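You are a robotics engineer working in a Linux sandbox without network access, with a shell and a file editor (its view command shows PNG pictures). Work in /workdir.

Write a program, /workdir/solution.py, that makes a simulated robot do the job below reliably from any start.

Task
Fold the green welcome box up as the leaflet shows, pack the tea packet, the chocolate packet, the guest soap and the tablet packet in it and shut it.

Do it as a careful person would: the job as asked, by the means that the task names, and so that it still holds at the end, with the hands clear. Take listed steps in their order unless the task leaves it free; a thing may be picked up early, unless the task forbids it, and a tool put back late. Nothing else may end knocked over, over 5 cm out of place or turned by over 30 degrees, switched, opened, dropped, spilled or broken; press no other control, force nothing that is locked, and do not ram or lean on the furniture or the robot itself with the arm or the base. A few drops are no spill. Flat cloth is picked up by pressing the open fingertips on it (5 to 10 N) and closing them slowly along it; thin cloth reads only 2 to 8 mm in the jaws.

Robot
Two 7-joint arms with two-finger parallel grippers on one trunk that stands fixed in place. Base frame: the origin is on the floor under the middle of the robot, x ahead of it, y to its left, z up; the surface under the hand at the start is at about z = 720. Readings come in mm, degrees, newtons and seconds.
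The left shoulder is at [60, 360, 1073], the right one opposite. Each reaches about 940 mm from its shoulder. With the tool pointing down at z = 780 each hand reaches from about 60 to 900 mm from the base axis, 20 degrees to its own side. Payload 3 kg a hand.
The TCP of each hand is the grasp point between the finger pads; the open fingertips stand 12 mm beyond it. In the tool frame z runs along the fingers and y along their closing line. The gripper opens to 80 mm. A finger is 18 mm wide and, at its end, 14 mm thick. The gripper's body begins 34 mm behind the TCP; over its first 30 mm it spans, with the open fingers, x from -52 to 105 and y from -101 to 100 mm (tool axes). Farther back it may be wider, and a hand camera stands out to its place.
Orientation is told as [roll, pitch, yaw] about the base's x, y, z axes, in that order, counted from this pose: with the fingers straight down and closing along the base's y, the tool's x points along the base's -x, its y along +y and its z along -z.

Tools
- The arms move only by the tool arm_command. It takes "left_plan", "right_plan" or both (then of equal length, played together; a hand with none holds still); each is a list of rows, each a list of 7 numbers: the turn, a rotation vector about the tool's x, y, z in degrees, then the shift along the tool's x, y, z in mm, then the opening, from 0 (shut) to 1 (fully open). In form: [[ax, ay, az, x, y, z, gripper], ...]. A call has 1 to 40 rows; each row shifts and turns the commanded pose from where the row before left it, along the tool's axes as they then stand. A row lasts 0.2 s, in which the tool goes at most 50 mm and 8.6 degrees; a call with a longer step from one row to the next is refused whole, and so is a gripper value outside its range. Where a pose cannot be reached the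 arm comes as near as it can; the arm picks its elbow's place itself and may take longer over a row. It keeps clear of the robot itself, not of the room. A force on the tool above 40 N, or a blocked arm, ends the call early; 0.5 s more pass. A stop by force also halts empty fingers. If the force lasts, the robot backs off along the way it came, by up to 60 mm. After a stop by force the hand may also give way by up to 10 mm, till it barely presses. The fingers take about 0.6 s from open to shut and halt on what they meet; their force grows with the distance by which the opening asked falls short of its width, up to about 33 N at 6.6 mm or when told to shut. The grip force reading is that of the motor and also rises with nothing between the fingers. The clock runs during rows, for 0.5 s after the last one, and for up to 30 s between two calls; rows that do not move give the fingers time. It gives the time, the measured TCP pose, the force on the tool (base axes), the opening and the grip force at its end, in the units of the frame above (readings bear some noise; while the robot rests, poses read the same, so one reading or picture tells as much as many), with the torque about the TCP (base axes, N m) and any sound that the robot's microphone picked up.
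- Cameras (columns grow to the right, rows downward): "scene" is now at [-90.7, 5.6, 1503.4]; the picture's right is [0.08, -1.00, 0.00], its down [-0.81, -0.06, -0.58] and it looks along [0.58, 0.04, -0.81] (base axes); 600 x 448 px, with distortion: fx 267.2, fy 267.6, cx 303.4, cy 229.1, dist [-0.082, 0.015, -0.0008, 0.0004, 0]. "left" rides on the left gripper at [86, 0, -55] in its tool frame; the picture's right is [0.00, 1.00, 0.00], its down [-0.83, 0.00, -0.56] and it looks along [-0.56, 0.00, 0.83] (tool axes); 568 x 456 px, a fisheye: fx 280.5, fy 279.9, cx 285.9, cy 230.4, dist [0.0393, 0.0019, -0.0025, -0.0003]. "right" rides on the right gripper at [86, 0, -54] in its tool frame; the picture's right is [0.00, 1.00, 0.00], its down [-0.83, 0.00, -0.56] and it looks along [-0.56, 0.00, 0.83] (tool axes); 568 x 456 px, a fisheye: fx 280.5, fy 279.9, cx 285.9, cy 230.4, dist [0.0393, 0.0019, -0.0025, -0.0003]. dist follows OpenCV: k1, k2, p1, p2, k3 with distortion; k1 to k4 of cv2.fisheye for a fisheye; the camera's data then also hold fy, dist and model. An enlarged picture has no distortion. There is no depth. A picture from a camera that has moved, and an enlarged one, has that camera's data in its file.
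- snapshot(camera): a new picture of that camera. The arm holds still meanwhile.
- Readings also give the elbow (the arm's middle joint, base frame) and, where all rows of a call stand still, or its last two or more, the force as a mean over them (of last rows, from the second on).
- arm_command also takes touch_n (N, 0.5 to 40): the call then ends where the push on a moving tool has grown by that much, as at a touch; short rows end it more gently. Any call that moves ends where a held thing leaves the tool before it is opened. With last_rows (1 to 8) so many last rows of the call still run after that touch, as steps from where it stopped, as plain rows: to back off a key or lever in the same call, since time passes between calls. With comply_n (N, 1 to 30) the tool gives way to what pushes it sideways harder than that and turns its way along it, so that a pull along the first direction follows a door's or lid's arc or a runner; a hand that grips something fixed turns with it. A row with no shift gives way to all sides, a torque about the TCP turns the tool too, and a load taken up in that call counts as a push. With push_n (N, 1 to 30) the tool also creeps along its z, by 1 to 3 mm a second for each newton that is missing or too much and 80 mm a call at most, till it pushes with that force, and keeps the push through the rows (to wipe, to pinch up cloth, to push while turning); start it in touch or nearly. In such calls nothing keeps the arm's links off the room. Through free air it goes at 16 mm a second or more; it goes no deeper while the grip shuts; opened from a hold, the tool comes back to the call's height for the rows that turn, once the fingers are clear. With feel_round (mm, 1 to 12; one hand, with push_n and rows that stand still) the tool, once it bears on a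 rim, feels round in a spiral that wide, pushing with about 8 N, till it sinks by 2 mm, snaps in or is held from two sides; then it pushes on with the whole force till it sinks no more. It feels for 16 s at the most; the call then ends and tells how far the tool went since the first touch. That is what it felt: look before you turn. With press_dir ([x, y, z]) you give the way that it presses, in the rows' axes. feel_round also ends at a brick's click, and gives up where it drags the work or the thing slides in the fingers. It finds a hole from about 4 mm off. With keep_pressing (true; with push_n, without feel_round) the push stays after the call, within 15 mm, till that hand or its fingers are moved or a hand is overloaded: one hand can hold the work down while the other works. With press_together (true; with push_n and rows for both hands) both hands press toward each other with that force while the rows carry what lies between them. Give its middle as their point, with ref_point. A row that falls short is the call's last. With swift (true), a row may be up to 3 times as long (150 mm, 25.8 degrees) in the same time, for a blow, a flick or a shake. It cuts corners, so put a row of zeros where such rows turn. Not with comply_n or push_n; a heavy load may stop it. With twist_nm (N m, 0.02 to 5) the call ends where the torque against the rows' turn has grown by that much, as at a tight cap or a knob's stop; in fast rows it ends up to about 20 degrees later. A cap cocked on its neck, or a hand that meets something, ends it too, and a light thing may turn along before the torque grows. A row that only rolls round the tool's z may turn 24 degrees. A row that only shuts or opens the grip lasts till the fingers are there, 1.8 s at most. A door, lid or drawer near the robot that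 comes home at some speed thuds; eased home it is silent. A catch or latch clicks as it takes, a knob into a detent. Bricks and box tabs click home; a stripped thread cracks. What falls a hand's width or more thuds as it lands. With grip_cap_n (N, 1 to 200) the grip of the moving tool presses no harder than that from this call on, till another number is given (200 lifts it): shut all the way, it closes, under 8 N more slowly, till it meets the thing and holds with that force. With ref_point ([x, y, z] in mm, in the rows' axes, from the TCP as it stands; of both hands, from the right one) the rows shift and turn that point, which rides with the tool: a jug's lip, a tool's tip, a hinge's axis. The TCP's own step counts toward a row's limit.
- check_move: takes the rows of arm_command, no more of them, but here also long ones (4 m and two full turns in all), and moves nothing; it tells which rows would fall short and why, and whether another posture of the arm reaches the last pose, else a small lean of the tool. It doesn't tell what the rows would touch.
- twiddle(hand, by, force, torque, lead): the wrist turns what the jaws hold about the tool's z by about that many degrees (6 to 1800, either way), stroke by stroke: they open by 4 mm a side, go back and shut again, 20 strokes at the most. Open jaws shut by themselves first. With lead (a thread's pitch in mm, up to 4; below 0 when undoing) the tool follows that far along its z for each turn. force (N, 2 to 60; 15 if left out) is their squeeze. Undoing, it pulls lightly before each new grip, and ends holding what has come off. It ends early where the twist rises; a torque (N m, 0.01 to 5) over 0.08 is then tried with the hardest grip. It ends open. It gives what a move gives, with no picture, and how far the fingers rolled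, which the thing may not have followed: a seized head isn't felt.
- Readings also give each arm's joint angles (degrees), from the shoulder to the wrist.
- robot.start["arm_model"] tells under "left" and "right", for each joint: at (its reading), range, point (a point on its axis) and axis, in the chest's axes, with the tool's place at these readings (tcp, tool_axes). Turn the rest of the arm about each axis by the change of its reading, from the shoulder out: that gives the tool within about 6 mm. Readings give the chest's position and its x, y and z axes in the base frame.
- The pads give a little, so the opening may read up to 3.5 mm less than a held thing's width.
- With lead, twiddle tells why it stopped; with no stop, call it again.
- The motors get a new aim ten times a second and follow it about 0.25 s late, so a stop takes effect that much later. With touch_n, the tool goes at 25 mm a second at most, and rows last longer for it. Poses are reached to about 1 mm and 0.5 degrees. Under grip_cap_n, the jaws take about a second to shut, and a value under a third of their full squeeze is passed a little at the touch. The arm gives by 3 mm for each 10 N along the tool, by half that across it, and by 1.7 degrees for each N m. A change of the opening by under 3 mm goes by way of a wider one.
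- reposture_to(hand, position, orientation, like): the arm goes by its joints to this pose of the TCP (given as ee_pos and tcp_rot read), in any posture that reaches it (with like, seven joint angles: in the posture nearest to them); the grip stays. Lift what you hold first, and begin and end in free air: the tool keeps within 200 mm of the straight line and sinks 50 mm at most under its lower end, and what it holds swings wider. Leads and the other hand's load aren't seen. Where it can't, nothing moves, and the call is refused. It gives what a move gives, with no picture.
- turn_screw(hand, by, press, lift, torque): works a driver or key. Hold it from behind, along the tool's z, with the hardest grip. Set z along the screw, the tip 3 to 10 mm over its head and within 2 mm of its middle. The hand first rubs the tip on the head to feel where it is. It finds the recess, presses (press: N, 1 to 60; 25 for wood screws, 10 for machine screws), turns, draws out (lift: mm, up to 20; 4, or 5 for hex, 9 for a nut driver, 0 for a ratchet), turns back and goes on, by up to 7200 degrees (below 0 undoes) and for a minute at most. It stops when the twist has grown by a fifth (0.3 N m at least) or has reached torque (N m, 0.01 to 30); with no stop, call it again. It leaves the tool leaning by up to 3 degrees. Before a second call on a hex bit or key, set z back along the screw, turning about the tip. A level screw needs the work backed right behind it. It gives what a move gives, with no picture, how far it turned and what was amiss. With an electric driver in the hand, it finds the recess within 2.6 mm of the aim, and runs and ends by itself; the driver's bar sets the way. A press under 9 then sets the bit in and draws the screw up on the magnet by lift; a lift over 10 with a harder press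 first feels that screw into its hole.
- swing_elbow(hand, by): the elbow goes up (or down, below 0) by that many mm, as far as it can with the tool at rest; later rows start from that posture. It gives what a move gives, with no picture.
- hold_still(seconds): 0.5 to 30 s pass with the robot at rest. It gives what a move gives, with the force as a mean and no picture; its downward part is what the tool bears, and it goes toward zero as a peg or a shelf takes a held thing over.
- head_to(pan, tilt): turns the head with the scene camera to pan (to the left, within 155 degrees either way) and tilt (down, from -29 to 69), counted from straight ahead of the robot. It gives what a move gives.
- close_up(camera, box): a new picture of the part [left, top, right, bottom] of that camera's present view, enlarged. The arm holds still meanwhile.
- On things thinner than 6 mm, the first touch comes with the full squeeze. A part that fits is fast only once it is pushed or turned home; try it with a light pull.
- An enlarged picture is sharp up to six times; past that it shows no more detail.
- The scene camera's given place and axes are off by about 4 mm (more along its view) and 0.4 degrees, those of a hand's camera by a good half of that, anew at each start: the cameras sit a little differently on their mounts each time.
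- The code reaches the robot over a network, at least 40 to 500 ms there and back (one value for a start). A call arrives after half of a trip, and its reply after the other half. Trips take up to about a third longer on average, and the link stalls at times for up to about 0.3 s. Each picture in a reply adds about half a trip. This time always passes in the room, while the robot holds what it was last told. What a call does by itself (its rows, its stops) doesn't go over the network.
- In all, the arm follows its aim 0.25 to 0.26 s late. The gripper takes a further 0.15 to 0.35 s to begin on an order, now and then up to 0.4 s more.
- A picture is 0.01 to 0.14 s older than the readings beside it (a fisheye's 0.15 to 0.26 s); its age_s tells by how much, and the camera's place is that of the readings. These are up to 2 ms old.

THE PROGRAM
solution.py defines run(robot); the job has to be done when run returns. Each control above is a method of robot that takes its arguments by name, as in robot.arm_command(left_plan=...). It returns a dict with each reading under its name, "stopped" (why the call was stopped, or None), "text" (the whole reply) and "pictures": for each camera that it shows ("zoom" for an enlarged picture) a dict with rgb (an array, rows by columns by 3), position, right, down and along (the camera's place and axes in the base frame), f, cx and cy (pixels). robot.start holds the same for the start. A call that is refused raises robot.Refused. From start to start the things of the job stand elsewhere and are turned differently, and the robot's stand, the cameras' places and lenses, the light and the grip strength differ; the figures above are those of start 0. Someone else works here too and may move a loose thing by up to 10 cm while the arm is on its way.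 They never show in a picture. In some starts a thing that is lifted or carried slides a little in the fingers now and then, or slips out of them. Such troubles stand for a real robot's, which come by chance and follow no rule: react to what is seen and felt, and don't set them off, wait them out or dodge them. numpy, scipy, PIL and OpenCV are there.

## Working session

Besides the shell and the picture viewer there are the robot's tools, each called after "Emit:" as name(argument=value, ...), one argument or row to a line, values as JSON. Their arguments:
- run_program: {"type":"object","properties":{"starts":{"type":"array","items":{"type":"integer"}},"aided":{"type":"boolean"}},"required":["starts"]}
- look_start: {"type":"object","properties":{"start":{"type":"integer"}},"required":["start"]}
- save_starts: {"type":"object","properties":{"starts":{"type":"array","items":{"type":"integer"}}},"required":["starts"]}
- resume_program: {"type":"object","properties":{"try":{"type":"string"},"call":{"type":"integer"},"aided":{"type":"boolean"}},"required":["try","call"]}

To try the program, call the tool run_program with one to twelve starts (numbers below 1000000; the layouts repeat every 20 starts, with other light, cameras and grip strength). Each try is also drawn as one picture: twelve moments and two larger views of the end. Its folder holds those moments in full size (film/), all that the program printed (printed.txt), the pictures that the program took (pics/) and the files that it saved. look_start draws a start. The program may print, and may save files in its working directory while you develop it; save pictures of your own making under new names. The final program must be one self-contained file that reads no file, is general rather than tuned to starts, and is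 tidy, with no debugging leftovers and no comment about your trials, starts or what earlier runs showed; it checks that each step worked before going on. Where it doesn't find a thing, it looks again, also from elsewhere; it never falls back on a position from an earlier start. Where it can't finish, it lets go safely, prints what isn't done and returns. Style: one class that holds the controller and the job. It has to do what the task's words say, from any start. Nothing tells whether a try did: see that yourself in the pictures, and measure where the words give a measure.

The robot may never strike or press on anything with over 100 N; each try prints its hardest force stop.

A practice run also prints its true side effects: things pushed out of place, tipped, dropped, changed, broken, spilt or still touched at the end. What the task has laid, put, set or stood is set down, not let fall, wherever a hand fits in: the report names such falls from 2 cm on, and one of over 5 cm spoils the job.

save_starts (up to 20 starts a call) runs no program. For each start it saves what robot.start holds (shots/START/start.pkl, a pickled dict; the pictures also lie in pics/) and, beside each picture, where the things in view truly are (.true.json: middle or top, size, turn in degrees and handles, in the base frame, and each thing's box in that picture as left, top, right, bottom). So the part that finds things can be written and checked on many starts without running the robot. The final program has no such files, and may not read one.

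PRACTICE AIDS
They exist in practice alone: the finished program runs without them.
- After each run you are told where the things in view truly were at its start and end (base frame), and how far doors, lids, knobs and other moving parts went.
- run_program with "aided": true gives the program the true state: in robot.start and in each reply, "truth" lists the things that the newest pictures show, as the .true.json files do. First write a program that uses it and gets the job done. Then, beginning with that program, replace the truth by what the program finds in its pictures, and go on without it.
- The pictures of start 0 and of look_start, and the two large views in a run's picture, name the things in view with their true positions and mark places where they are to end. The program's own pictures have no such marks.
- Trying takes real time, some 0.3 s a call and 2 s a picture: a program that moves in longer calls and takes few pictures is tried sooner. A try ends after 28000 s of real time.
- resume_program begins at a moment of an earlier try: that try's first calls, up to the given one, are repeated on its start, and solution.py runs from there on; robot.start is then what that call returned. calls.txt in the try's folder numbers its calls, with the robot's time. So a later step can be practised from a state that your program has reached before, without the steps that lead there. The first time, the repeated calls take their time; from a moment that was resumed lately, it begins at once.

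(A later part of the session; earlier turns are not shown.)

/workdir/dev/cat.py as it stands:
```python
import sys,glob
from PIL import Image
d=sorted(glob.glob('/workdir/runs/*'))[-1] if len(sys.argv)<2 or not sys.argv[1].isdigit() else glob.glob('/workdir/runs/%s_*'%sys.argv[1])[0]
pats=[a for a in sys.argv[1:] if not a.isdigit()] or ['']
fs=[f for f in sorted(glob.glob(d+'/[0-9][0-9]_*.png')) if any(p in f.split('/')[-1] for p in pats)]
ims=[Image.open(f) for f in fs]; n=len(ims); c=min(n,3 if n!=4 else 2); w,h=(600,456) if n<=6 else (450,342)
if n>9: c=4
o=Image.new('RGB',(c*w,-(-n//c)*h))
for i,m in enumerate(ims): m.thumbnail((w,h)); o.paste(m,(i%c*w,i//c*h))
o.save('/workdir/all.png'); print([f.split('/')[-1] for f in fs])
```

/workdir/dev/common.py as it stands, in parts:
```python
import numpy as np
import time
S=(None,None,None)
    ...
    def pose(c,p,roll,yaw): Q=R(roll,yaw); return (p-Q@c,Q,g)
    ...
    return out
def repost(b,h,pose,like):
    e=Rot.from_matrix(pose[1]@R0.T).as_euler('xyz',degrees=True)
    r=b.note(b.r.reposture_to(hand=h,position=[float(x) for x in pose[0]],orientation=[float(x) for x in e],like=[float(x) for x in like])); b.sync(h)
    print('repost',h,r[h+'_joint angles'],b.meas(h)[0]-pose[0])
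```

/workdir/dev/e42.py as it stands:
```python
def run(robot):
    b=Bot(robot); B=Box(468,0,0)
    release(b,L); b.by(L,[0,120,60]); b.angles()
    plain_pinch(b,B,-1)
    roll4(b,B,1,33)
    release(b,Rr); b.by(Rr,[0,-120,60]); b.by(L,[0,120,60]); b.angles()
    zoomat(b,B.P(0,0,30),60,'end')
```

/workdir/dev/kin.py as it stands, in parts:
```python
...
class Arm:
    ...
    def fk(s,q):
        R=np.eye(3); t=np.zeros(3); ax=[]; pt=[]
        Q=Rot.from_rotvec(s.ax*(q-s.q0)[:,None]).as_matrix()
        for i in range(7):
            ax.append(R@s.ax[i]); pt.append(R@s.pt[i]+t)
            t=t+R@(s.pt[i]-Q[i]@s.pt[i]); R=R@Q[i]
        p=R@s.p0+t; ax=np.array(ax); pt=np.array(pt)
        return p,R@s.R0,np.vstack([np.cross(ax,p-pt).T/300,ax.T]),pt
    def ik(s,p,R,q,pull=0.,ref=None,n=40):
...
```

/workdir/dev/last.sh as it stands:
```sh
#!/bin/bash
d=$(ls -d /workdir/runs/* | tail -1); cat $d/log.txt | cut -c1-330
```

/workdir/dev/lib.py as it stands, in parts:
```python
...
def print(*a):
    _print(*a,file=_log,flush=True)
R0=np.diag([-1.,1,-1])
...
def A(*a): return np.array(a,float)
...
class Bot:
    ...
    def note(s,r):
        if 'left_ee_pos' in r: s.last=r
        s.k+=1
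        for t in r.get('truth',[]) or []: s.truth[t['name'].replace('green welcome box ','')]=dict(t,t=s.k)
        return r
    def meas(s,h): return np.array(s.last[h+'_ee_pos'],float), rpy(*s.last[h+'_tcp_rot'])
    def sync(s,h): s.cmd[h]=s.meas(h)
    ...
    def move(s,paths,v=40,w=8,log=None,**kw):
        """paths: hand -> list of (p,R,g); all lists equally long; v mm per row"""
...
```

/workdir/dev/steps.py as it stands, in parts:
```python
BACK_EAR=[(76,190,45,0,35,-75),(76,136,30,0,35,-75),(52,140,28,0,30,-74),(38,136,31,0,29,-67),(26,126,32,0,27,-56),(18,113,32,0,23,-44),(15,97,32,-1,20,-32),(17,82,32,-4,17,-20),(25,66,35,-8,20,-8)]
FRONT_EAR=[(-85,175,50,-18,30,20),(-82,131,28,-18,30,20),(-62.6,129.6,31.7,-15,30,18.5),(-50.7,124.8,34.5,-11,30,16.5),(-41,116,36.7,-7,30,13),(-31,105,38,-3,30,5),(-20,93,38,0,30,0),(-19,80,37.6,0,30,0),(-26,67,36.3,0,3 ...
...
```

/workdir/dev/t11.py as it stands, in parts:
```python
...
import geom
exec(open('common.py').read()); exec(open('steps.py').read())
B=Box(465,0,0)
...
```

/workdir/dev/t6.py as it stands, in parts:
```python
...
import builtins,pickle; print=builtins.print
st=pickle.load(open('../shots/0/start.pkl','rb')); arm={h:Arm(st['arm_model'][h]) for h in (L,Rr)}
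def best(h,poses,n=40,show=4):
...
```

Emit:
resume_program(
  try="059_start0",
  call=214,
  aided=true,
)

```text
start 0: the program ran to its end; ended at 482 s after 28 calls; force stops 7, the hardest at 56 N; side effects: none; picture: runs/060_start0/film.png
truly, at the start (base frame, mm): green welcome box middle [365.0, 25.0, 721.0], turned -89.0 degrees; tea packet middle [620.0, 201.0, 731.0], turned 140.0 degrees; green welcome box inside top [369.0, 25.0, 723.0], turned -89.0 degrees; chocolate packet middle [545.0, 311.0, 728.0], turned -176.0 degrees; guest soap middle [633.0, -224.0, 729.0], turned -53.0 degrees; tablet packet middle [533.0, -238.0, 729.0], turned 161.0 degrees; green welcome box right lid wing middle [539.0, -80.0, 721.0], turned to 0.0 degrees (shut 90.0, open 0.0); green welcome box right back ear middle [453.0, -93.0, 721.0], turned to 0.0 degrees (shut 90.0, open 0.0); welcome box leaflet middle [800.0, -64.0, 853.0], turned -91.0 degrees; green welcome box right inner wall middle [370.0, -169.0, 721.0], turned to 0.0 degrees (shut 90.0, open 0.0); green welcome box left back ear middle [447.0, 147.0, 721.0], turned to 0.0 degrees (shut 90.0, open 0.0); green welcome box right wall top middle [369.0, -136.0, 721.0], turned to 0.0 degrees (shut 90.0, open 0.0); green welcome box left lid wing middle [533.0, 138.0, 721.0], turned to 0.0 degrees (shut 90.0, open 0.0); green welcome box left inner wall middle [360.0, 218.0, 721.0], turned to 0.0 degrees (shut 90.0, open 0.0); green welcome box left wall top middle [361.0, 185.0, 721.0], turned to 0.0 degrees (shut 90.0, open 0.0); green welcome box right outer wall middle [368.0, -103.0, 721.0], turned to -0.0 degrees (shut 90.0, open 0.0)
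truly, at the end (base frame, mm): green welcome box middle [361.0, -75.0, 721.0], turned 32.0 degrees; tea packet middle [620.0, 201.0, 731.0], turned 140.0 degrees; green welcome box inside top [359.0, -71.0, 723.0], turned 32.0 degrees; chocolate packet middle [545.0, 311.0, 728.0], turned -176.0 degrees; guest soap middle [633.0, -224.0, 729.0], turned -53.0 degrees; tablet packet middle [549.0, -246.0, 729.0], turned 156.0 degrees; green welcome box front wall middle [392.0, -125.0, 751.0], turned to 84.6 degrees (shut 90.0, open 0.0); green welcome box left front ear middle [294.0, -157.0, 752.0], turned to 77.4 degrees (shut 90.0, open 0.0); green welcome box right lid wing middle [419.0, 38.0, 836.0], turned to 7.3 degrees (shut 90.0, open 0.0); green welcome box right front ear middle [460.0, -54.0, 752.0], turned to 89.4 degrees (shut 90.0, open 0.0); green welcome box right wall top middle [442.0, -24.0, 780.0], turned to 91.9 degrees (shut 90.0, open 0.0); green welcome box lid middle [326.0, -17.0, 835.0], turned to 0.1 degrees (shut 90.0, open 0.0); green welcome box tuck flap middle [322.0, -11.0, 915.0], turned to 1.0 degrees (shut 90.0, open 0.0); green welcome box left outer wall middle [257.0, -139.0, 739.0], turned to 35.2 degrees (shut 90.0, open 0.0); green welcome box left wall top middle [234.0, -153.0, 758.0], turned to 6.9 degrees (shut 90.0, open 0.0); green welcome box right inner wall middle [439.0, -26.0, 751.0], turned to 87.4 degrees (shut 90.0, open 0.0)
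truly, parts that move: green welcome box right lid wing turns from 90 (shut) to 0 (open) degrees: 0 at the start, -1.4 to 14.9 on the way, 7.3 at the end; green welcome box right back ear turns from 90 (shut) to 0 (open) degrees: 0 at the start, 0 to 90 on the way, 89.4 at the end; green welcome box right inner wall turns from 90 (shut) to 0 (open) degrees: 0 at the start, 0 to 99.9 on the way, 87.4 at the end; green welcome box left back ear turns from 90 (shut) to 0 (open) degrees: 0 at the start, 0 to 86.8 on the way, 77.2 at the end; green welcome box right wall top turns from 90 (shut) to 0 (open) degrees: 0 at the start, 0 to 99.1 on the way, 91.9 at the end; green welcome box left lid wing turns from 90 (shut) to 0 (open) degrees: 0 at the start, -10.5 to 0 on the way, -1.2 at the end; green welcome box left inner wall turns from 90 (shut) to 0 (open) degrees: 0 at the start, 0 to 1.3 on the way, 0.8 at the end; green welcome box left wall top turns from 90 (shut) to 0 (open) degrees: 0 at the start, 0 to 6.9 on the way, 6.9 at the end
```

```bash
cd /workdir/dev; ./last.sh; python3 cat.py
```

```text
   t432.7 lebaea:85 lefrea:86 leouwa:35 ribaea:90 rifrea:90 riinwa:100 riouwa:90 riwato:80 (468.0, 0.0, 721.0, -90.0, 0)
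   t434.2 bawa:90 frwa:91 ribaea:90 rifrea:90 riinwa:100 riouwa:90 riwato:80 tufl:1 (468.0, 0.0, 721.0, -90.0, 0)
repost right [35.2, 26.4, 7.7, 137.9, -4.1, 4.6, -75.7] [ 26.8  71.8 -59.3]
t445.6 pinch r [409.9 -63.5 757.4] err[-0.4 -0.4  0.3] 0.4d F[0.  0.6 0.1] g0.0 
   t445.6 bawa:85 frwa:85 lebaea:78 lefrea:78 ribaea:89 rifrea:89 riinwa:86 riouwa:90 riwato:93 (366.0, -58.0, 721.0, 28.0, 0)
t446.8 press r [411.5 -61.8 749.3] err[0. 0. 0.] 0.0d F[-1.6 -2.8 11.9] g0.0 
   t446.8 bawa:85 frwa:85 lebaea:78 lefrea:78 ribaea:89 rifrea:89 riinwa:86 riouwa:90 riwato:93 (367.0, -58.0, 721.0, 28.0, 0)
repost left [-14.5, 28.9, 28.0, 146.2, 18.4, 51.4, -111.7] [-148.8  -56.7  -29.4]
t452.3  l [317.4 206.7 759. ] err[0. 0. 0.] 0.0d F[-0.4  0.9  0. ] g52.0 stopped in row 3 (left hand): F passed its limit at 40 N (the readings
t460.2 W8 l [465.7  78.  814.1] err[0. 0. 0.] 0.0d F[0.1 0.3 0.1] g64.5 stopped in row 35 (left hand): F passed its limit at 41 N (the reading
   t460.2 bawa:84 frwa:85 lebaea:78 lefrea:78 ribaea:89 rifrea:89 riinwa:87 riliwi:15 riouwa:90 riwato:92 (350.0, -59.0, 722.0, 17.0, 1)
t461.5 W11 l [470.6  77.3 814.3] err[0. 0. 0.] 0.0d F[ 0.8 -0.9  0.1] g54.2 stopped in row 4 (left hand): F passed its limit at 56 N (the readings
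   t461.5 bawa:84 frwa:85 lebaea:78 lefrea:78 li:2 ribaea:89 rifrea:89 riinwa:87 riliwi:9 riouwa:90 riwato:92 (350.0, -59.0, 722.0, 16.0, 0)
t463.4 sq27 l [476.7  82.1 815.9] err[0. 0. 0.] 0.0d F[ 1.2 -0.6  1.2] g34.8 stopped in row 6 (left hand): F passed its limit at 48 N (the readings
   t463.4 bawa:84 frwa:85 lebaea:77 lefrea:78 li:1 ribaea:89 rifrea:89 riinwa:87 riliwi:8 riouwa:90 riwato:92 (350.0, -59.0, 721.0, 16.0, 0)
t465.3 sq18 l [480.1  84.9 816.6] err[0. 0. 0.] 0.0d F[ 0.9 -0.1  0.5] g22.9 stopped in row 7 (left hand): F passed its limit at 42 N (the readings
   t465.3 bawa:84 frwa:85 lebaea:77 lefrea:77 ribaea:89 rifrea:89 riinwa:87 riliwi:7 riouwa:90 riwato:92 (350.0, -60.0, 721.0, 16.0, 0)
t469.9 sq9 l [462.6  95.6 771.9] err[4.6 0.3 7.9] 1.7d F[ 3.9  1.8 15. ] g10.0 
   t469.9 bawa:84 frwa:85 lebaea:77 lefrea:77 li:2 ribaea:89 rifrea:89 riinwa:87 riliwi:7 riouwa:90 riwato:92 (340.0, -64.0, 723.0, 23.0, 1)
t471.1 sq0 l [463.2  96.2 771.9] err[5.2 0.9 7.9] 1.6d F[ 3.4  1.8 16.4] g0.2 
   t471.1 bawa:84 frwa:85 lebaea:77 lefrea:77 li:2 ribaea:89 rifrea:89 riinwa:87 riliwi:7 riouwa:90 riwato:92 (340.0, -64.0, 724.0, 23.0, 1)
   t473.4 bawa:84 frwa:85 lebaea:77 lefrea:77 ribaea:89 rifrea:89 riinwa:87 riliwi:7 riouwa:90 riwato:92 (340.0, -64.0, 721.0, 23.0, 0)
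   t474.4 bawa:84 frwa:85 lebaea:77 lefrea:77 ribaea:89 rifrea:89 riinwa:87 riliwi:7 riouwa:90 riwato:92 (339.0, -63.0, 721.0, 24.0, 0)
   t478.7 bawa:84 frwa:85 lefrea:77 ribaea:89 rifrea:89 riinwa:87 riliwi:7 riouwa:90 riwato:92 (361.0, -75.0, 721.0, 32.0, 0)
   t481.6 frwa:85 lefrea:77 leouwa:35 rifrea:89 riinwa:87 riliwi:7 riwato:92 (361.0, -75.0, 721.0, 32.0, 0)
['01_end.png']
```

```bash
cd /workdir/dev; sed -i 's/^import numpy as np$//' kin.py; python3 - <<'E'
s=open('kin.py').read()
open('kin.py','w').write('import numpy as np\n'+s.lstrip())
s=open('common.py').read()
old=s[s.index('def repost('):s.index('BACK_EAR=')]
new='''def repost0(b,h,pose,like):
    e=Rot.from_matrix(pose[1]@R0.T).as_euler('xyz',degrees=True)
    r=b.note(b.r.reposture_to(hand=h,position=[float(x) for x in pose[0]],orientation=[float(x) for x in e],like=[float(x) for x in like])); b.sync(h)
    print('repost',h,r[h+'_joint angles'],b.meas(h)[0]-pose[0],r['stopped'] or '')
    if r['stopped']: raise SystemExit
def repost(b,h,pose,like):
    if not hasattr(b,'arm'): b.arm={k:Arm(ARM[k]) for k in (L,Rr)}
    a=b.arm[h]; sg=1 if h==L else -1; q0=np.radians(b.last[h+'_joint angles']); q1,e=a.ik(*pose[:2],np.radians(like))
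    pts=np.array([a.fk(q0+(q1-q0)*t)[0] for t in np.linspace(0,1,20)]); dev=np.linalg.norm(pts-np.linspace(pts[0],pts[-1],20),axis=1).max()
    print('  dev %.0f dq %.0f'%(dev,np.degrees(np.abs(q1-q0).max())))
    if dev>15:
        p=b.meas(h)[0]; b.sync(h); st=A(400,300*sg,1040)
        b.move({h:[(A(p[0],p[1]+sg*20,max(p[2],900)),None,None),(st,None,None)]},v=50)
        q=q1
        for t in np.linspace(0,1,6): q,e=a.ik(pose[0]+(st-pose[0])*t,pose[1],q)
        repost0(b,h,(st,pose[1]),np.degrees(q))
        b.move({h:[(A(pose[0][0],pose[0][1]+sg*20,max(pose[0][2]+40,900)),pose[1],None),(pose[0]+A(0,0,20),pose[1],None)]},v=50)
    repost0(b,h,pose,like)
'''
open('common.py','w').write(s.replace(old,new))
import pickle
st=pickle.load(open('../shots/0/start.pkl','rb'))
open('arm0.py','w').write('ARM='+repr(st['arm_model'])+'\n')
print(st['arm_model']); print([k for k in st])
E
cat > mk.sh <<'E'
#!/bin/bash
cd /workdir/dev; cat lib.py kin.py arm0.py "$@" > ../solution.py; python3 -m py_compile ../solution.py
E
./mk.sh common.py steps.py e42.py
```

```text
Traceback (most recent call last):
  File "<stdin>", line 4, in <module>
ValueError: substring not found
cat: arm0.py: No such file or directory
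```

Emit:
resume_program(
  try="059_start0",
  call=214,
  aided=true,
)

```text
start 0: the program ran to its end; ended at 478 s after 28 calls; force stops 4, the hardest at 52 N; side effects: none; picture: runs/061_start0/film.png
truly, at the start (base frame, mm): green welcome box middle [365.0, 25.0, 721.0], turned -89.0 degrees; tea packet middle [620.0, 201.0, 731.0], turned 140.0 degrees; green welcome box inside top [369.0, 25.0, 723.0], turned -89.0 degrees; chocolate packet middle [545.0, 311.0, 728.0], turned -176.0 degrees; guest soap middle [633.0, -224.0, 729.0], turned -53.0 degrees; tablet packet middle [533.0, -238.0, 729.0], turned 161.0 degrees; green welcome box right lid wing middle [539.0, -80.0, 721.0], turned to 0.0 degrees (shut 90.0, open 0.0); green welcome box right back ear middle [453.0, -93.0, 721.0], turned to 0.0 degrees (shut 90.0, open 0.0); welcome box leaflet middle [800.0, -64.0, 853.0], turned -91.0 degrees; green welcome box right inner wall middle [370.0, -169.0, 721.0], turned to 0.0 degrees (shut 90.0, open 0.0); green welcome box left back ear middle [447.0, 147.0, 721.0], turned to 0.0 degrees (shut 90.0, open 0.0); green welcome box right wall top middle [369.0, -136.0, 721.0], turned to 0.0 degrees (shut 90.0, open 0.0); green welcome box left lid wing middle [533.0, 138.0, 721.0], turned to 0.0 degrees (shut 90.0, open 0.0); green welcome box left inner wall middle [360.0, 218.0, 721.0], turned to 0.0 degrees (shut 90.0, open 0.0); green welcome box left wall top middle [361.0, 185.0, 721.0], turned to 0.0 degrees (shut 90.0, open 0.0); green welcome box right outer wall middle [368.0, -103.0, 721.0], turned to -0.0 degrees (shut 90.0, open 0.0)
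truly, at the end (base frame, mm): green welcome box middle [282.0, -16.0, 721.0], turned -5.0 degrees; tea packet middle [620.0, 201.0, 731.0], turned 140.0 degrees; green welcome box inside top [282.0, -12.0, 723.0], turned -5.0 degrees; chocolate packet middle [545.0, 311.0, 728.0], turned -176.0 degrees; guest soap middle [633.0, -224.0, 729.0], turned -53.0 degrees; tablet packet middle [549.0, -246.0, 729.0], turned 156.0 degrees; green welcome box right lid wing middle [397.0, 46.0, 835.0], turned to -4.5 degrees (shut 90.0, open 0.0); green welcome box right front ear middle [374.0, -60.0, 752.0], turned to 89.4 degrees (shut 90.0, open 0.0); green welcome box right wall top middle [377.0, -25.0, 781.0], turned to 79.6 degrees (shut 90.0, open 0.0); green welcome box right outer wall middle [380.0, -25.0, 751.0], turned to 89.5 degrees (shut 90.0, open 0.0); green welcome box right inner wall middle [373.0, -24.0, 753.0], turned to 99.6 degrees (shut 90.0, open 0.0); green welcome box front wall middle [277.0, -76.0, 751.0], turned to 83.2 degrees (shut 90.0, open 0.0); green welcome box tuck flap middle [289.0, 64.0, 915.0], turned to -0.2 degrees (shut 90.0, open 0.0); green welcome box lid middle [288.0, 54.0, 835.0], turned to -0.6 degrees (shut 90.0, open 0.0); green welcome box right back ear middle [380.0, 10.0, 752.0], turned to 89.4 degrees (shut 90.0, open 0.0); green welcome box back wall middle [287.0, 43.0, 751.0], turned to 83.2 degrees (shut 90.0, open 0.0)
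truly, parts that move: green welcome box right lid wing turns from 90 (shut) to 0 (open) degrees: 0 at the start, -4.5 to 0 on the way, -4.5 at the end; green welcome box right back ear turns from 90 (shut) to 0 (open) degrees: 0 at the start, 0 to 89.4 on the way, 89.4 at the end; green welcome box right inner wall turns from 90 (shut) to 0 (open) degrees: 0 at the start, 0 to 99.9 on the way, 99.6 at the end; green welcome box left back ear turns from 90 (shut) to 0 (open) degrees: 0 at the start, 0 to 90.5 on the way, 80.3 at the end; green welcome box right wall top turns from 90 (shut) to 0 (open) degrees: 0 at the start, 0 to 79.7 on the way, 79.6 at the end; green welcome box left lid wing turns from 90 (shut) to 0 (open) degrees: 0 at the start, -1.3 to 0 on the way, -1.2 at the end; green welcome box left inner wall turns from 90 (shut) to 0 (open) degrees: 0 at the start, 0 to 1.2 on the way, 0.7 at the end; green welcome box left wall top turns from 90 (shut) to 0 (open) degrees: 0 at the start, 0 to 7.5 on the way, 6.8 at the end
```

```bash
cd /workdir/dev; ./last.sh; python3 cat.py
```

```text
   t432.7 bawa:90 frwa:91 lebaea:85 lefrea:86 leouwa:35 lewato:8 riinwa:100 riouwa:90 riwato:80 tufl:1 (468.0, 0.0, 721.0, -90.0, 0)
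   t434.3 bawa:90 frwa:91 lebaea:85 lefrea:86 leouwa:35 lewato:8 riinwa:100 riouwa:90 riwato:80 tufl:1 (468.0, 0.0, 721.0, -90.0, 0)
repost right [7.7, 23.4, 30.0, 139.9, -19.6, 46.1, -100.9] [-51.  -49.2 -65.2]
t441.0  r [388.2 -90.  783. ] err[0. 0. 0.] 0.0d F[-0.9  0.6 -0.3] g36.2 stopped in row 7 (right hand): F passed its limit at 47 N (the reading
t445.7 pinch r [411.  -62.9 757.9] err[0.7 0.2 0.8] 1.3d F[ 0.1 -0.3  0. ] g0.0 
   t445.7 bawa:83 frwa:83 lebaea:81 lefrea:81 leouwa:50 lewato:7 riinwa:100 riouwa:90 riwato:79 (276.0, -11.0, 723.0, -4.0, 2)
t446.9 press r [409.7 -61.  750.3] err[0. 0. 0.] 0.0d F[ 2.1 -1.2 15.8] g0.0 
   t446.9 bawa:83 frwa:83 lebaea:82 lefrea:82 leouwa:53 lewato:7 riinwa:100 riouwa:90 riwato:80 (277.0, -9.0, 721.0, -3.0, 0)
repost left [-15.3, 29.2, 28.6, 146.2, 17.2, 51.6, -112.2] [-150.8  -54.9  -29.9]
t452.4  l [316.6 208.8 758.6] err[0. 0. 0.] 0.0d F[-0.2 -1.   0.3] g52.3 stopped in row 3 (left hand): F passed its limit at 40 N (the readings
t460.6 W8 l [457.4  80.  796.1] err[-0.6 -1.2  0.9] 0.3d F[-0.5  0.5 -0.4] g48.3 
   t460.6 bawa:83 frwa:83 lebaea:80 lefrea:80 leouwa:48 lewato:7 riinwa:100 riouwa:90 riwato:80 (279.0, -9.0, 721.0, -2.0, 0)
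t462.2 W11 l [461.4  77.2 774.4] err[0. 0. 0.] 0.0d F[ 0.2 -0.1  0.1] g37.3 stopped in row 6 (left hand): the arm was blocked (forearm on something outside); the comm the left forearm leant on something, up to 34 N
   t462.2 bawa:83 frwa:83 lebaea:80 lefrea:80 leouwa:47 lewato:7 riinwa:100 riouwa:90 riwato:80 (280.0, -8.0, 721.0, -2.0, 0)
t463.4 sq27 l [465.4  76.9 777.2] err[0. 0. 0.] 0.0d F[ 0.5 -0.2 -0.1] g29.3 stopped in row 3 (left hand): the arm was blocked (forearm on something outside); the comm the left forearm leant on something, up to 44 N hardest press of base, trunk or arm so far: 42 N
   t463.4 bawa:83 frwa:83 lebaea:80 lefrea:80 leouwa:47 lewato:7 riinwa:100 riouwa:90 riwato:80 (279.0, -8.0, 722.0, -2.0, 0)
t464.6 sq18 l [467.5  79.4 777.9] err[0. 0. 0.] 0.0d F[ 0.6 -0.4 -0.1] g22.5 stopped in row 3 (left hand): the arm was blocked (forearm on something outside); the comm the left forearm leant on something, up to 45 N hardest press of base, trunk or arm so far: 44 N
   t464.6 bawa:83 frwa:83 lebaea:80 lefrea:80 leouwa:47 lewato:7 li:-2 riinwa:100 riouwa:90 riwato:80 tufl:2 (279.0, -8.0, 722.0, -2.0, 0)
t465.9 sq9 l [467.7  82.2 778.6] err[0. 0. 0.] 0.0d F[-0.2  0.  -0.2] g11.7 stopped in row 4 (left hand): the arm was blocked (forearm on something outside); the comm the left forearm leant on something, up to 45 N hardest press of base, trunk or arm so far: 44 N
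   t465.9 bawa:83 frwa:83 lebaea:80 lefrea:80 leouwa:47 lewato:7 li:-3 riinwa:100 riouwa:90 riwato:80 (279.0, -8.0, 722.0, -2.0, 0)
t467.2 sq0 l [468.1  85.3 778.1] err[0. 0. 0.] 0.0d F[ 0.   0.3 -0.5] g5.9 stopped in row 4 (left hand): the arm was blocked (forearm on something outside); the comm the left forearm leant on something, up to 45 N hardest press of base, trunk or arm so far: 45 N
   t467.2 bawa:83 frwa:83 lebaea:80 lefrea:80 leouwa:48 lewato:7 li:-3 riinwa:100 riouwa:90 riwato:80 (279.0, -8.0, 722.0, -2.0, 0)
t468.4  l [468.7  85.5 778.5] err[0.6 0.2 0.4] 0.4d F[-0.1  0.  -0.4] g47.7  the left forearm leant on something, up to 11 N hardest press of base, trunk or arm so far: 45 N
   t468.4 bawa:83 frwa:83 lebaea:80 lefrea:80 leouwa:48 lewato:7 li:-3 riinwa:100 riouwa:90 riwato:80 (279.0, -8.0, 722.0, -2.0, 0)
t469.4  l [468.3  84.7 847.1] err[ 0.2 -0.6 -1. ] 0.4d F[ 0.6  1.1 -0.4] g47.7  the left forearm leant on something, up to 11 N hardest press of base, trunk or arm so far: 45 N
   t469.4 bawa:83 frwa:83 lebaea:80 lefrea:80 leouwa:48 lewato:7 riinwa:100 riouwa:90 riwato:80 (279.0, -8.0, 721.0, -2.0, 0)
t470.7  r [409.5 -61.2 749. ] err[0. 0. 0.] 0.0d F[ 0.5 -2.3  4.8] g0.0  hardest press of base, trunk or arm so far: 45 N
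t472.3  r [409.8 -61.1 749.2] err[0.3 0.1 0.2] 0.2d F[2.6 0.8 0.9] g35.3  hardest press of base, trunk or arm so far: 45 N
t474.2  r [407.7 -82.3 824.9] err[-1.2 -0.5 -1.6] 0.5d F[ 1.4  0.2 -0.4] g36.0  hardest press of base, trunk or arm so far: 45 N
   t474.2 bawa:83 frwa:83 lebaea:80 lefrea:80 leouwa:48 lewato:7 riinwa:100 riouwa:90 riwato:80 (282.0, -16.0, 722.0, -5.0, 0)
t475.9  r [ 406.4 -202.1  882.7] err[0. 0. 0.] 0.0d F[ 0.5  0.1 -0.2] g36.0 stopped in row 4 (right hand): the arm was blocked (forearm on something outside); the com the right forearm leant on something, up to 31 N hardest press of base, trunk or arm so far: 45 N
t477.3  l [467.  204.5 907. ] err[-1.1 -0.8 -1.1] 0.3d F[-0.5  0.2  0.5] g47.7  the right forearm leant on something, up to 9 N hardest press of base, trunk or arm so far: 45 N
   t477.3 bawa:83 frwa:83 lebaea:80 lefrea:80 leouwa:48 lewato:7 riinwa:100 riouwa:90 riwato:80 (282.0, -16.0, 721.0, -5.0, 0)
['01_end.png']
```

```bash
cd /workdir/dev; python3 - <<'E'
s=open('common.py').read()
old=s[s.index('def repost('):]
print(old)
new='''def repost0(b,h,pose,like):
    e=Rot.from_matrix(pose[1]@R0.T).as_euler('xyz',degrees=True)
    r=b.note(b.r.reposture_to(hand=h,position=[float(x) for x in pose[0]],orientation=[float(x) for x in e],like=[float(x) for x in like])); b.sync(h)
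    print('repost',h,r[h+'_joint angles'],b.meas(h)[0]-pose[0],r['stopped'] or '')
    if r['stopped']: raise RuntimeError('reposture stopped')
def repost(b,h,pose,like):
    if not hasattr(b,'arm'): b.arm={k:Arm(ARM[k]) for k in (L,Rr)}
    a=b.arm[h]; sg=1 if h==L else -1; q0=np.radians(b.last[h+'_joint angles']); q1,e=a.ik(*pose[:2],np.radians(like))
    pts=np.array([a.fk(q0+(q1-q0)*t)[0] for t in np.linspace(0,1,20)]); dev=np.linalg.norm(pts-np.linspace(pts[0],pts[-1],20),axis=1).max()
    print('  dev %.0f dq %.0f'%(dev,np.degrees(np.abs(q1-q0).max())))
    if dev>15:
        p=b.meas(h)[0]; b.sync(h); st=A(420,300*sg,1020)
        b.move({h:[(A(p[0],p[1]+sg*20,max(p[2],900)),None,None),(st,None,None)]},v=50)
        q=q1
        for t in np.linspace(0,1,6): q,e=a.ik(pose[0]+(st-pose[0])*t,pose[1],q)
        repost0(b,h,(st,pose[1]),np.degrees(q))
        b.move({h:[(A(pose[0][0],pose[0][1]+sg*20,max(pose[0][2]+40,900)),pose[1],None),(pose[0]+A(0,0,20),pose[1],None)]},v=50); print('   J',b.last[h+'_joint angles'])
    repost0(b,h,pose,like)
'''
open('common.py','w').write(s.replace(old,new))
import pickle
st=pickle.load(open('../shots/0/start.pkl','rb'))
open('arm0.py','w').write('ARM='+repr(st['arm_model'])+'\n')
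print(st['arm_model']); print([k for k in st])
E
./mk.sh common.py steps.py e42.py && echo OK
```

```text
def repost(b,h,pose,like):
    e=Rot.from_matrix(pose[1]@R0.T).as_euler('xyz',degrees=True)
    r=b.note(b.r.reposture_to(hand=h,position=[float(x) for x in pose[0]],orientation=[float(x) for x in e],like=[float(x) for x in like])); b.sync(h)
    print('repost',h,r[h+'_joint angles'],b.meas(h)[0]-pose[0])

{'left': {'at': [10.1, -17.53, 8.56, 139.33, 3.03, 58.05, 16.67], 'range': [[-164.0, 164.0], [-99.0, 99.0], [-164.0, 164.0], [6.0, 174.0], [-164.0, 164.0], [-33.0, 179.0], [-209.0, 119.0]], 'point': [[60.0, 360.0, 0.0], [60.0, 360.0, 0.0], [-33.7, 376.7, 301.3], [40.8, 351.0, 325.9], [393.4, 240.8, 192.6], [393.4, 240.8, 192.6], [477.7, 215.6, 85.6]], 'axis': [[0.0, 0.0, -1.0], [0.1754, 0.9845, 0.0], [0.2965, -0.0528, -0.9536], [0.3132, 0.9486, 0.0448], [-0.8129, 0.2434, 0.5292], [0.2868, 0.958, -0.0001], [0.0001, 0.0001, 1.0]], 'slides': [False, False, False, False, False, False, False], 'tcp': [477.7, 215.6, -14.4], 'tool_axes': [[-1.0, -0.0001, 0.0001], [-0.0001, 1.0, -0.0001], [-0.0001, -0.0001, -1.0]]}, 'right': {'at': [9.59, 2.8, 4.83, 128.25, -0.32, 48.95, 14.62], 'range': [[-164.0, 164.0], [-99.0, 99.0], [-164.0, 164.0], [6.0, 174.0], [-164.0, 164.0], [-33.0, 179.0], [-209.0, 119.0]], 'point': [[60.0, -360.0, 0.0], [60.0, -360.0, 0.0], [75.2, -357.4, 315.6], [155.0, -336.9, 311.6], [487.8, -250.6, 121.7], [487.8, -250.6, 121.7], [573.0, -228.4, 14.7]], 'axis': [[0.0, 0.0, 1.0], [-0.1665, 0.986, 0.0], [0.0482, 0.0081, 0.9988], [-0.2489, 0.9685, 0.0041], [0.7298, 0.1904, -0.6566], [-0.2524, 0.9676, 0.0], [0.0001, 0.0, -1.0]], 'slides': [False, False, False, False, False, False, False], 'tcp': [573.0, -228.4, -85.3], 'tool_axes': [[-1.0, 0.0, -0.0001], [0.0,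 1.0, 0.0], [0.0001, 0.0, -1.0]]}}
['stopped', 'text', 't', 'left_ee_pos', 'left_tcp_rot', 'left_force', 'left_wrist_torque', 'left_grip_width', 'left_finger_force', 'left_joint angles', 'left_elbow', 'right_ee_pos', 'right_tcp_rot', 'right_force', 'right_wrist_torque', 'right_grip_width', 'right_finger_force', 'right_joint angles', 'right_elbow', 'chest position', 'chest axes', 'head pan, tilt', 'pictures', 'arm_model']
OK
```

Emit:
resume_program(
  try="059_start0",
  call=214,
  aided=true,
)

```text
start 0: the program ran to its end; ended at 494 s after 34 calls; force stops 0; side effects: none; picture: runs/062_start0/film.png
truly, at the start (base frame, mm): green welcome box middle [365.0, 25.0, 721.0], turned -89.0 degrees; tea packet middle [620.0, 201.0, 731.0], turned 140.0 degrees; green welcome box inside top [369.0, 25.0, 723.0], turned -89.0 degrees; chocolate packet middle [545.0, 311.0, 728.0], turned -176.0 degrees; guest soap middle [633.0, -224.0, 729.0], turned -53.0 degrees; tablet packet middle [533.0, -238.0, 729.0], turned 161.0 degrees; green welcome box right lid wing middle [539.0, -80.0, 721.0], turned to 0.0 degrees (shut 90.0, open 0.0); green welcome box right back ear middle [453.0, -93.0, 721.0], turned to 0.0 degrees (shut 90.0, open 0.0); welcome box leaflet middle [800.0, -64.0, 853.0], turned -91.0 degrees; green welcome box right inner wall middle [370.0, -169.0, 721.0], turned to 0.0 degrees (shut 90.0, open 0.0); green welcome box left back ear middle [447.0, 147.0, 721.0], turned to 0.0 degrees (shut 90.0, open 0.0); green welcome box right wall top middle [369.0, -136.0, 721.0], turned to 0.0 degrees (shut 90.0, open 0.0); green welcome box left lid wing middle [533.0, 138.0, 721.0], turned to 0.0 degrees (shut 90.0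, open 0.0); green welcome box left inner wall middle [360.0, 218.0, 721.0], turned to 0.0 degrees (shut 90.0, open 0.0); green welcome box left wall top middle [361.0, 185.0, 721.0], turned to 0.0 degrees (shut 90.0, open 0.0); green welcome box right outer wall middle [368.0, -103.0, 721.0], turned to -0.0 degrees (shut 90.0, open 0.0)
truly, at the end (base frame, mm): green welcome box middle [469.0, 9.0, 721.0], turned -90.0 degrees; tea packet middle [620.0, 201.0, 731.0], turned 140.0 degrees; green welcome box inside top [473.0, 9.0, 723.0], turned -90.0 degrees; chocolate packet middle [545.0, 311.0, 728.0], turned -176.0 degrees; guest soap middle [633.0, -224.0, 729.0], turned -53.0 degrees; tablet packet middle [549.0, -246.0, 729.0], turned 156.0 degrees; green welcome box left lid wing middle [526.0, 117.0, 836.0], turned to -1.2 degrees (shut 90.0, open 0.0); green welcome box left inner wall middle [469.0, 119.0, 792.0], turned to 34.5 degrees (shut 90.0, open 0.0); green welcome box left wall top middle [469.0, 143.0, 771.0], turned to 56.4 degrees (shut 90.0, open 0.0); green welcome box right lid wing middle [524.0, -100.0, 836.0], turned to 0.1 degrees (shut 90.0, open 0.0); green welcome box right wall top middle [468.0, -86.0, 781.0], turned to 79.8 degrees (shut 90.0, open 0.0); green welcome box left outer wall middle [469.0, 126.0, 745.0], turned to 51.1 degrees (shut 90.0, open 0.0); green welcome box left front ear middle [436.0, 106.0, 751.0], turned to 84.9 degrees (shut 90.0, open 0.0); green welcome box right front ear middle [435.0, -86.0, 751.0], turned to 89.5 degrees (shut 90.0, open 0.0); green welcome box left back ear middle [501.0, 105.0, 750.0], turned to 86.5 degrees (shut 90.0, open 0.0); green welcome box right outer wall middle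 [468.0, -90.0, 751.0], turned to 89.6 degrees (shut 90.0, open 0.0)
truly, parts that move: green welcome box right lid wing turns from 90 (shut) to 0 (open) degrees: 0 at the start, 0 to 0.1 on the way, 0.1 at the end; green welcome box right back ear turns from 90 (shut) to 0 (open) degrees: 0 at the start, 0 to 0 on the way, 0 at the end; green welcome box right inner wall turns from 90 (shut) to 0 (open) degrees: 0 at the start, 0 to 99.5 on the way, 99.3 at the end; green welcome box left back ear turns from 90 (shut) to 0 (open) degrees: 0 at the start, 0 to 91.2 on the way, 86.5 at the end; green welcome box right wall top turns from 90 (shut) to 0 (open) degrees: 0 at the start, 0 to 79.8 on the way, 79.8 at the end; green welcome box left lid wing turns from 90 (shut) to 0 (open) degrees: 0 at the start, -1.3 to 0 on the way, -1.2 at the end; green welcome box left inner wall turns from 90 (shut) to 0 (open) degrees: 0 at the start, 0 to 66 on the way, 34.5 at the end; green welcome box left wall top turns from 90 (shut) to 0 (open) degrees: 0 at the start, 0 to 99.4 on the way, 56.4 at the end
```

```bash
cd /workdir/dev; ./last.sh; python3 cat.py
```

```text
   t432.7 bawa:90 frwa:91 lebaea:85 lefrea:86 leouwa:35 lewato:8 riinwa:100 riouwa:90 riwato:80 tufl:1 (468.0, 0.0, 721.0, -90.0, 0)
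   t434.3 bawa:90 frwa:91 lebaea:85 lefrea:86 leouwa:35 lewato:8 riinwa:100 riouwa:90 riwato:80 tufl:1 (468.0, 0.0, 721.0, -90.0, 0)
  dev 162 dq 199
repost right [-66.6, -65.2, 59.9, 151.8, 64.9, 90.1, 46.5] [ 0.2 -0.1  0. ] 
   J [-51.6, -72.5, 92.8, 144.9, 97.2, 76.5, 70.9]
repost right [-48.2, 49.7, 73.7, 144.9, -75.9, 34.2, -184.6] [0.2 0.5 0.4] 
t454.9 pinch r [410.4 -62.9 757.3] err[0.1 0.2 0.2] 0.5d F[0.  0.4 0.3] g2.7 
   t454.9 bawa:90 frwa:90 lebaea:85 lefrea:85 leouwa:36 lewato:7 riinwa:99 riouwa:90 riwato:80 tufl:1 (469.0, 8.0, 724.0, -91.0, 3)
t456.1 press r [410.4 -62.7 757.2] err[0. 0. 0.] 0.0d F[-0.7 -4.7 13.9] g2.7 
   t456.1 bawa:90 frwa:90 lebaea:85 lefrea:85 leouwa:36 lewato:7 riinwa:99 riouwa:90 riwato:80 tufl:1 (469.0, 8.0, 724.0, -90.0, 3)
  dev 244 dq 158
t458.8  l [418.7 286.  998.1] err[ -1.3 -14.  -21.9] 0.7d F[0.6 0.1 0.1] g52.4  left hand out of reach, approached as far as the arm can: row 4 (row 4: joint 2, 7 at its end (1 is at the shoulder); short by 23.0 mm and 1.0 degrees)
repost left [26.9, -32.0, -25.5, 157.2, 9.0, 50.9, -0.9] [ 0.  -0.2 -0.2] 
   J [42.6, 14.6, -28.0, 149.0, 66.3, 28.5, -46.5]
repost left [41.2, 18.6, -25.7, 147.3, 71.8, 28.4, -51.0] [-0.2 -0.  -0. ] 
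t475.4 W8 l [461.   86.3 797.4] err[3.  5.1 2.2] 0.5d F[ 2.6 14.2  7.4] g50.1 
   t475.4 bawa:90 frwa:89 lebaea:91 lefrea:92 leinwa:11 leouwa:90 lewato:66 riinwa:99 riouwa:90 riwato:80 tufl:1 (469.0, 7.0, 722.0, -91.0, 1)
t477.2 W11 l [461.3  86.3 765.4] err[3.3 4.6 3.8] 0.7d F[ 1.  15.  11.4] g38.6 
   t477.2 bawa:90 frwa:88 lebaea:90 lefrea:90 leinwa:32 leouwa:90 lewato:99 riinwa:99 riouwa:90 riwato:80 tufl:1 (469.0, 6.0, 721.0, -91.0, 0)
t479.1 sq27 l [461.4  90.4 764.4] err[3.4 4.1 2.4] 0.3d F[ 3.7 14.9  5.1] g29.0 
   t479.1 bawa:90 frwa:88 lebaea:90 lefrea:90 leinwa:46 leouwa:90 lewato:99 riinwa:99 riouwa:90 riwato:80 tufl:1 (470.0, 5.0, 722.0, -91.0, 0)
t481.2 sq18 l [460.6  94.5 764.5] err[2.6 3.7 1.5] 0.2d F[ 2.9 11.5  1.6] g20.3 
   t481.2 bawa:90 frwa:88 lebaea:90 lefrea:90 leinwa:60 leouwa:90 lewato:99 riinwa:99 riouwa:90 riwato:80 tufl:1 (469.0, 5.0, 722.0, -91.0, 0)
t482.6 sq9 l [459.8  95.6 764.5] err[1.8 0.3 0.5] 0.8d F[0.9 6.1 0.9] g19.1 
   t482.6 bawa:90 frwa:88 lebaea:90 lefrea:90 leinwa:66 leouwa:90 lewato:94 riinwa:99 riouwa:90 riwato:80 tufl:1 (469.0, 6.0, 722.0, -91.0, 0)
t483.8 sq0 l [459.8  95.7 764.5] err[1.8 0.4 0.5] 0.8d F[1.3 6.2 0.5] g18.7 
   t483.8 bawa:90 frwa:88 lebaea:90 lefrea:90 leinwa:66 leouwa:90 lewato:94 riinwa:99 riouwa:90 riwato:80 tufl:1 (469.0, 6.0, 722.0, -91.0, 0)
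   t485.0 bawa:90 frwa:88 lebaea:89 lefrea:89 leinwa:49 leouwa:87 lewato:86 riinwa:99 riouwa:90 riwato:80 tufl:1 (469.0, 8.0, 722.0, -91.0, 0)
   t486.1 bawa:90 frwa:88 lebaea:86 lefrea:85 leinwa:34 leouwa:51 lewato:56 riinwa:99 riouwa:90 riwato:80 tufl:1 (469.0, 9.0, 722.0, -90.0, 0)
   t490.4 bawa:90 frwa:88 lebaea:86 lefrea:85 leinwa:34 leouwa:51 lewato:56 riinwa:99 riouwa:90 riwato:80 tufl:1 (469.0, 9.0, 721.0, -90.0, 0)
t492.6  r [ 406.  -202.6  891.1] err[-0.9  0.3 -1.9] 0.0d F[-0.1  0.5  0.5] g35.8  the right forearm leant on something, up to 8 N
   t494.0 bawa:90 frwa:88 lebaea:86 lefrea:85 leinwa:34 leouwa:51 lewato:56 riinwa:99 riouwa:90 riwato:80 tufl:1 (469.0, 9.0, 721.0, -90.0, 0)
['01_end.png']
```

```bash
cd /workdir/dev; python3 - <<'E'
from PIL import Image
import glob
o=Image.new('RGB',(5*400,4*299))
for i in range(20):
    f=glob.glob(f'../shots/{i}/pics/*scene.png')[0]
    o.paste(Image.open(f).resize((400,299)),(i%5*400,i//5*299))
o.save('../all.png')
E
python3 - <<'E'
import sys; sys.path.insert(0,'/workdir/dev')
from kin import *; from arm0 import ARM
np.set_printoptions(precision=0,suppress=True)
a=Arm(ARM['right'])
for n,q in dict(ears=[50,22,-36,142,79,47,-132],sh=[10,35,15,145,-50,0,-30],fp=[-15,22,47,147,-70,12,5],wp=[-35,35,68,150,-102,35,-152],wp2=[-48.2,49.7,73.7,144.9,-75.9,34.2,-184.6],sl=[-20,30,35,145,-50,20,-30],roll=[39,22,-20,144,76,27,-52],wing=[14,25,-3,133,89,62,25]).items():
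    p,R,J,pt=a.fk(np.radians(q)); print(n,p,'elbow',pt[3],'wrist',pt[4],pt[6])
E
grep -n "" ../runs/062_start0/calls.txt | tail -36
```

```text
ears [ 473. -209.  802.] elbow [ 213. -253. 1341.] wrist [ 433. -266. 1016.] [ 478. -265.  885.]
sh [378. -97. 714.] elbow [ 299. -296. 1286.] wrist [ 359. -210.  908.] [ 382. -111.  813.]
fp [385. -45. 830.] elbow [ 240. -346. 1345.] wrist [ 363. -168. 1017.] [369. -63. 927.]
wp [367. -70. 817.] elbow [ 273. -416. 1314.] wrist [ 343. -166. 1019.] [334. -80. 911.]
wp2 [408. -63. 849.] elbow [ 290. -498. 1260.] wrist [ 395. -201. 1025.] [405. -89. 945.]
sl [ 433. -179.  755.] elbow [ 280. -390. 1313.] wrist [ 402. -259.  964.] [ 439. -181.  855.]
roll [ 466. -234.  773.] elbow [ 226. -262. 1337.] wrist [ 410. -241.  991.] [ 466. -269.  867.]
wing [ 516. -130.  833.] elbow [ 263. -314. 1325.] wrist [ 481. -278. 1000.] [ 517. -219.  880.]
213:213 427.8 s arm_command
214:214 427.7 s arm_command
215:215 428.9 s arm_command
216:216 430.9 s arm_command
217:217 432.7 s arm_command
218:218 434.3 s arm_command
219:219 435.5 s arm_command
220:220 437.6 s arm_command
221:221 441.9 s reposture_to
222:222 443.8 s arm_command
223:223 450.6 s reposture_to
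224:224 452.6 s arm_command
225:225 453.7 s arm_command
226:226 454.9 s arm_command
227:227 456.1 s arm_command
228:228 457.4 s arm_command
229:229 458.8 s arm_command
230:230 465.2 s reposture_to
231:231 467.0 s arm_command
232:232 468.0 s reposture_to
233:233 469.2 s arm_command
234:234 475.4 s arm_command
235:235 477.2 s arm_command
236:236 479.1 s arm_command
237:237 481.2 s arm_command
238:238 482.6 s arm_command
239:239 483.8 s arm_command
240:240 485.0 s arm_command
241:241 486.1 s arm_command
242:242 487.3 s arm_command
243:243 488.5 s arm_command
244:244 490.4 s arm_command
245:245 492.6 s arm_command
246:246 494.0 s arm_command
247:247 494.1 s snapshot
248:248 494.3 s close_up
```

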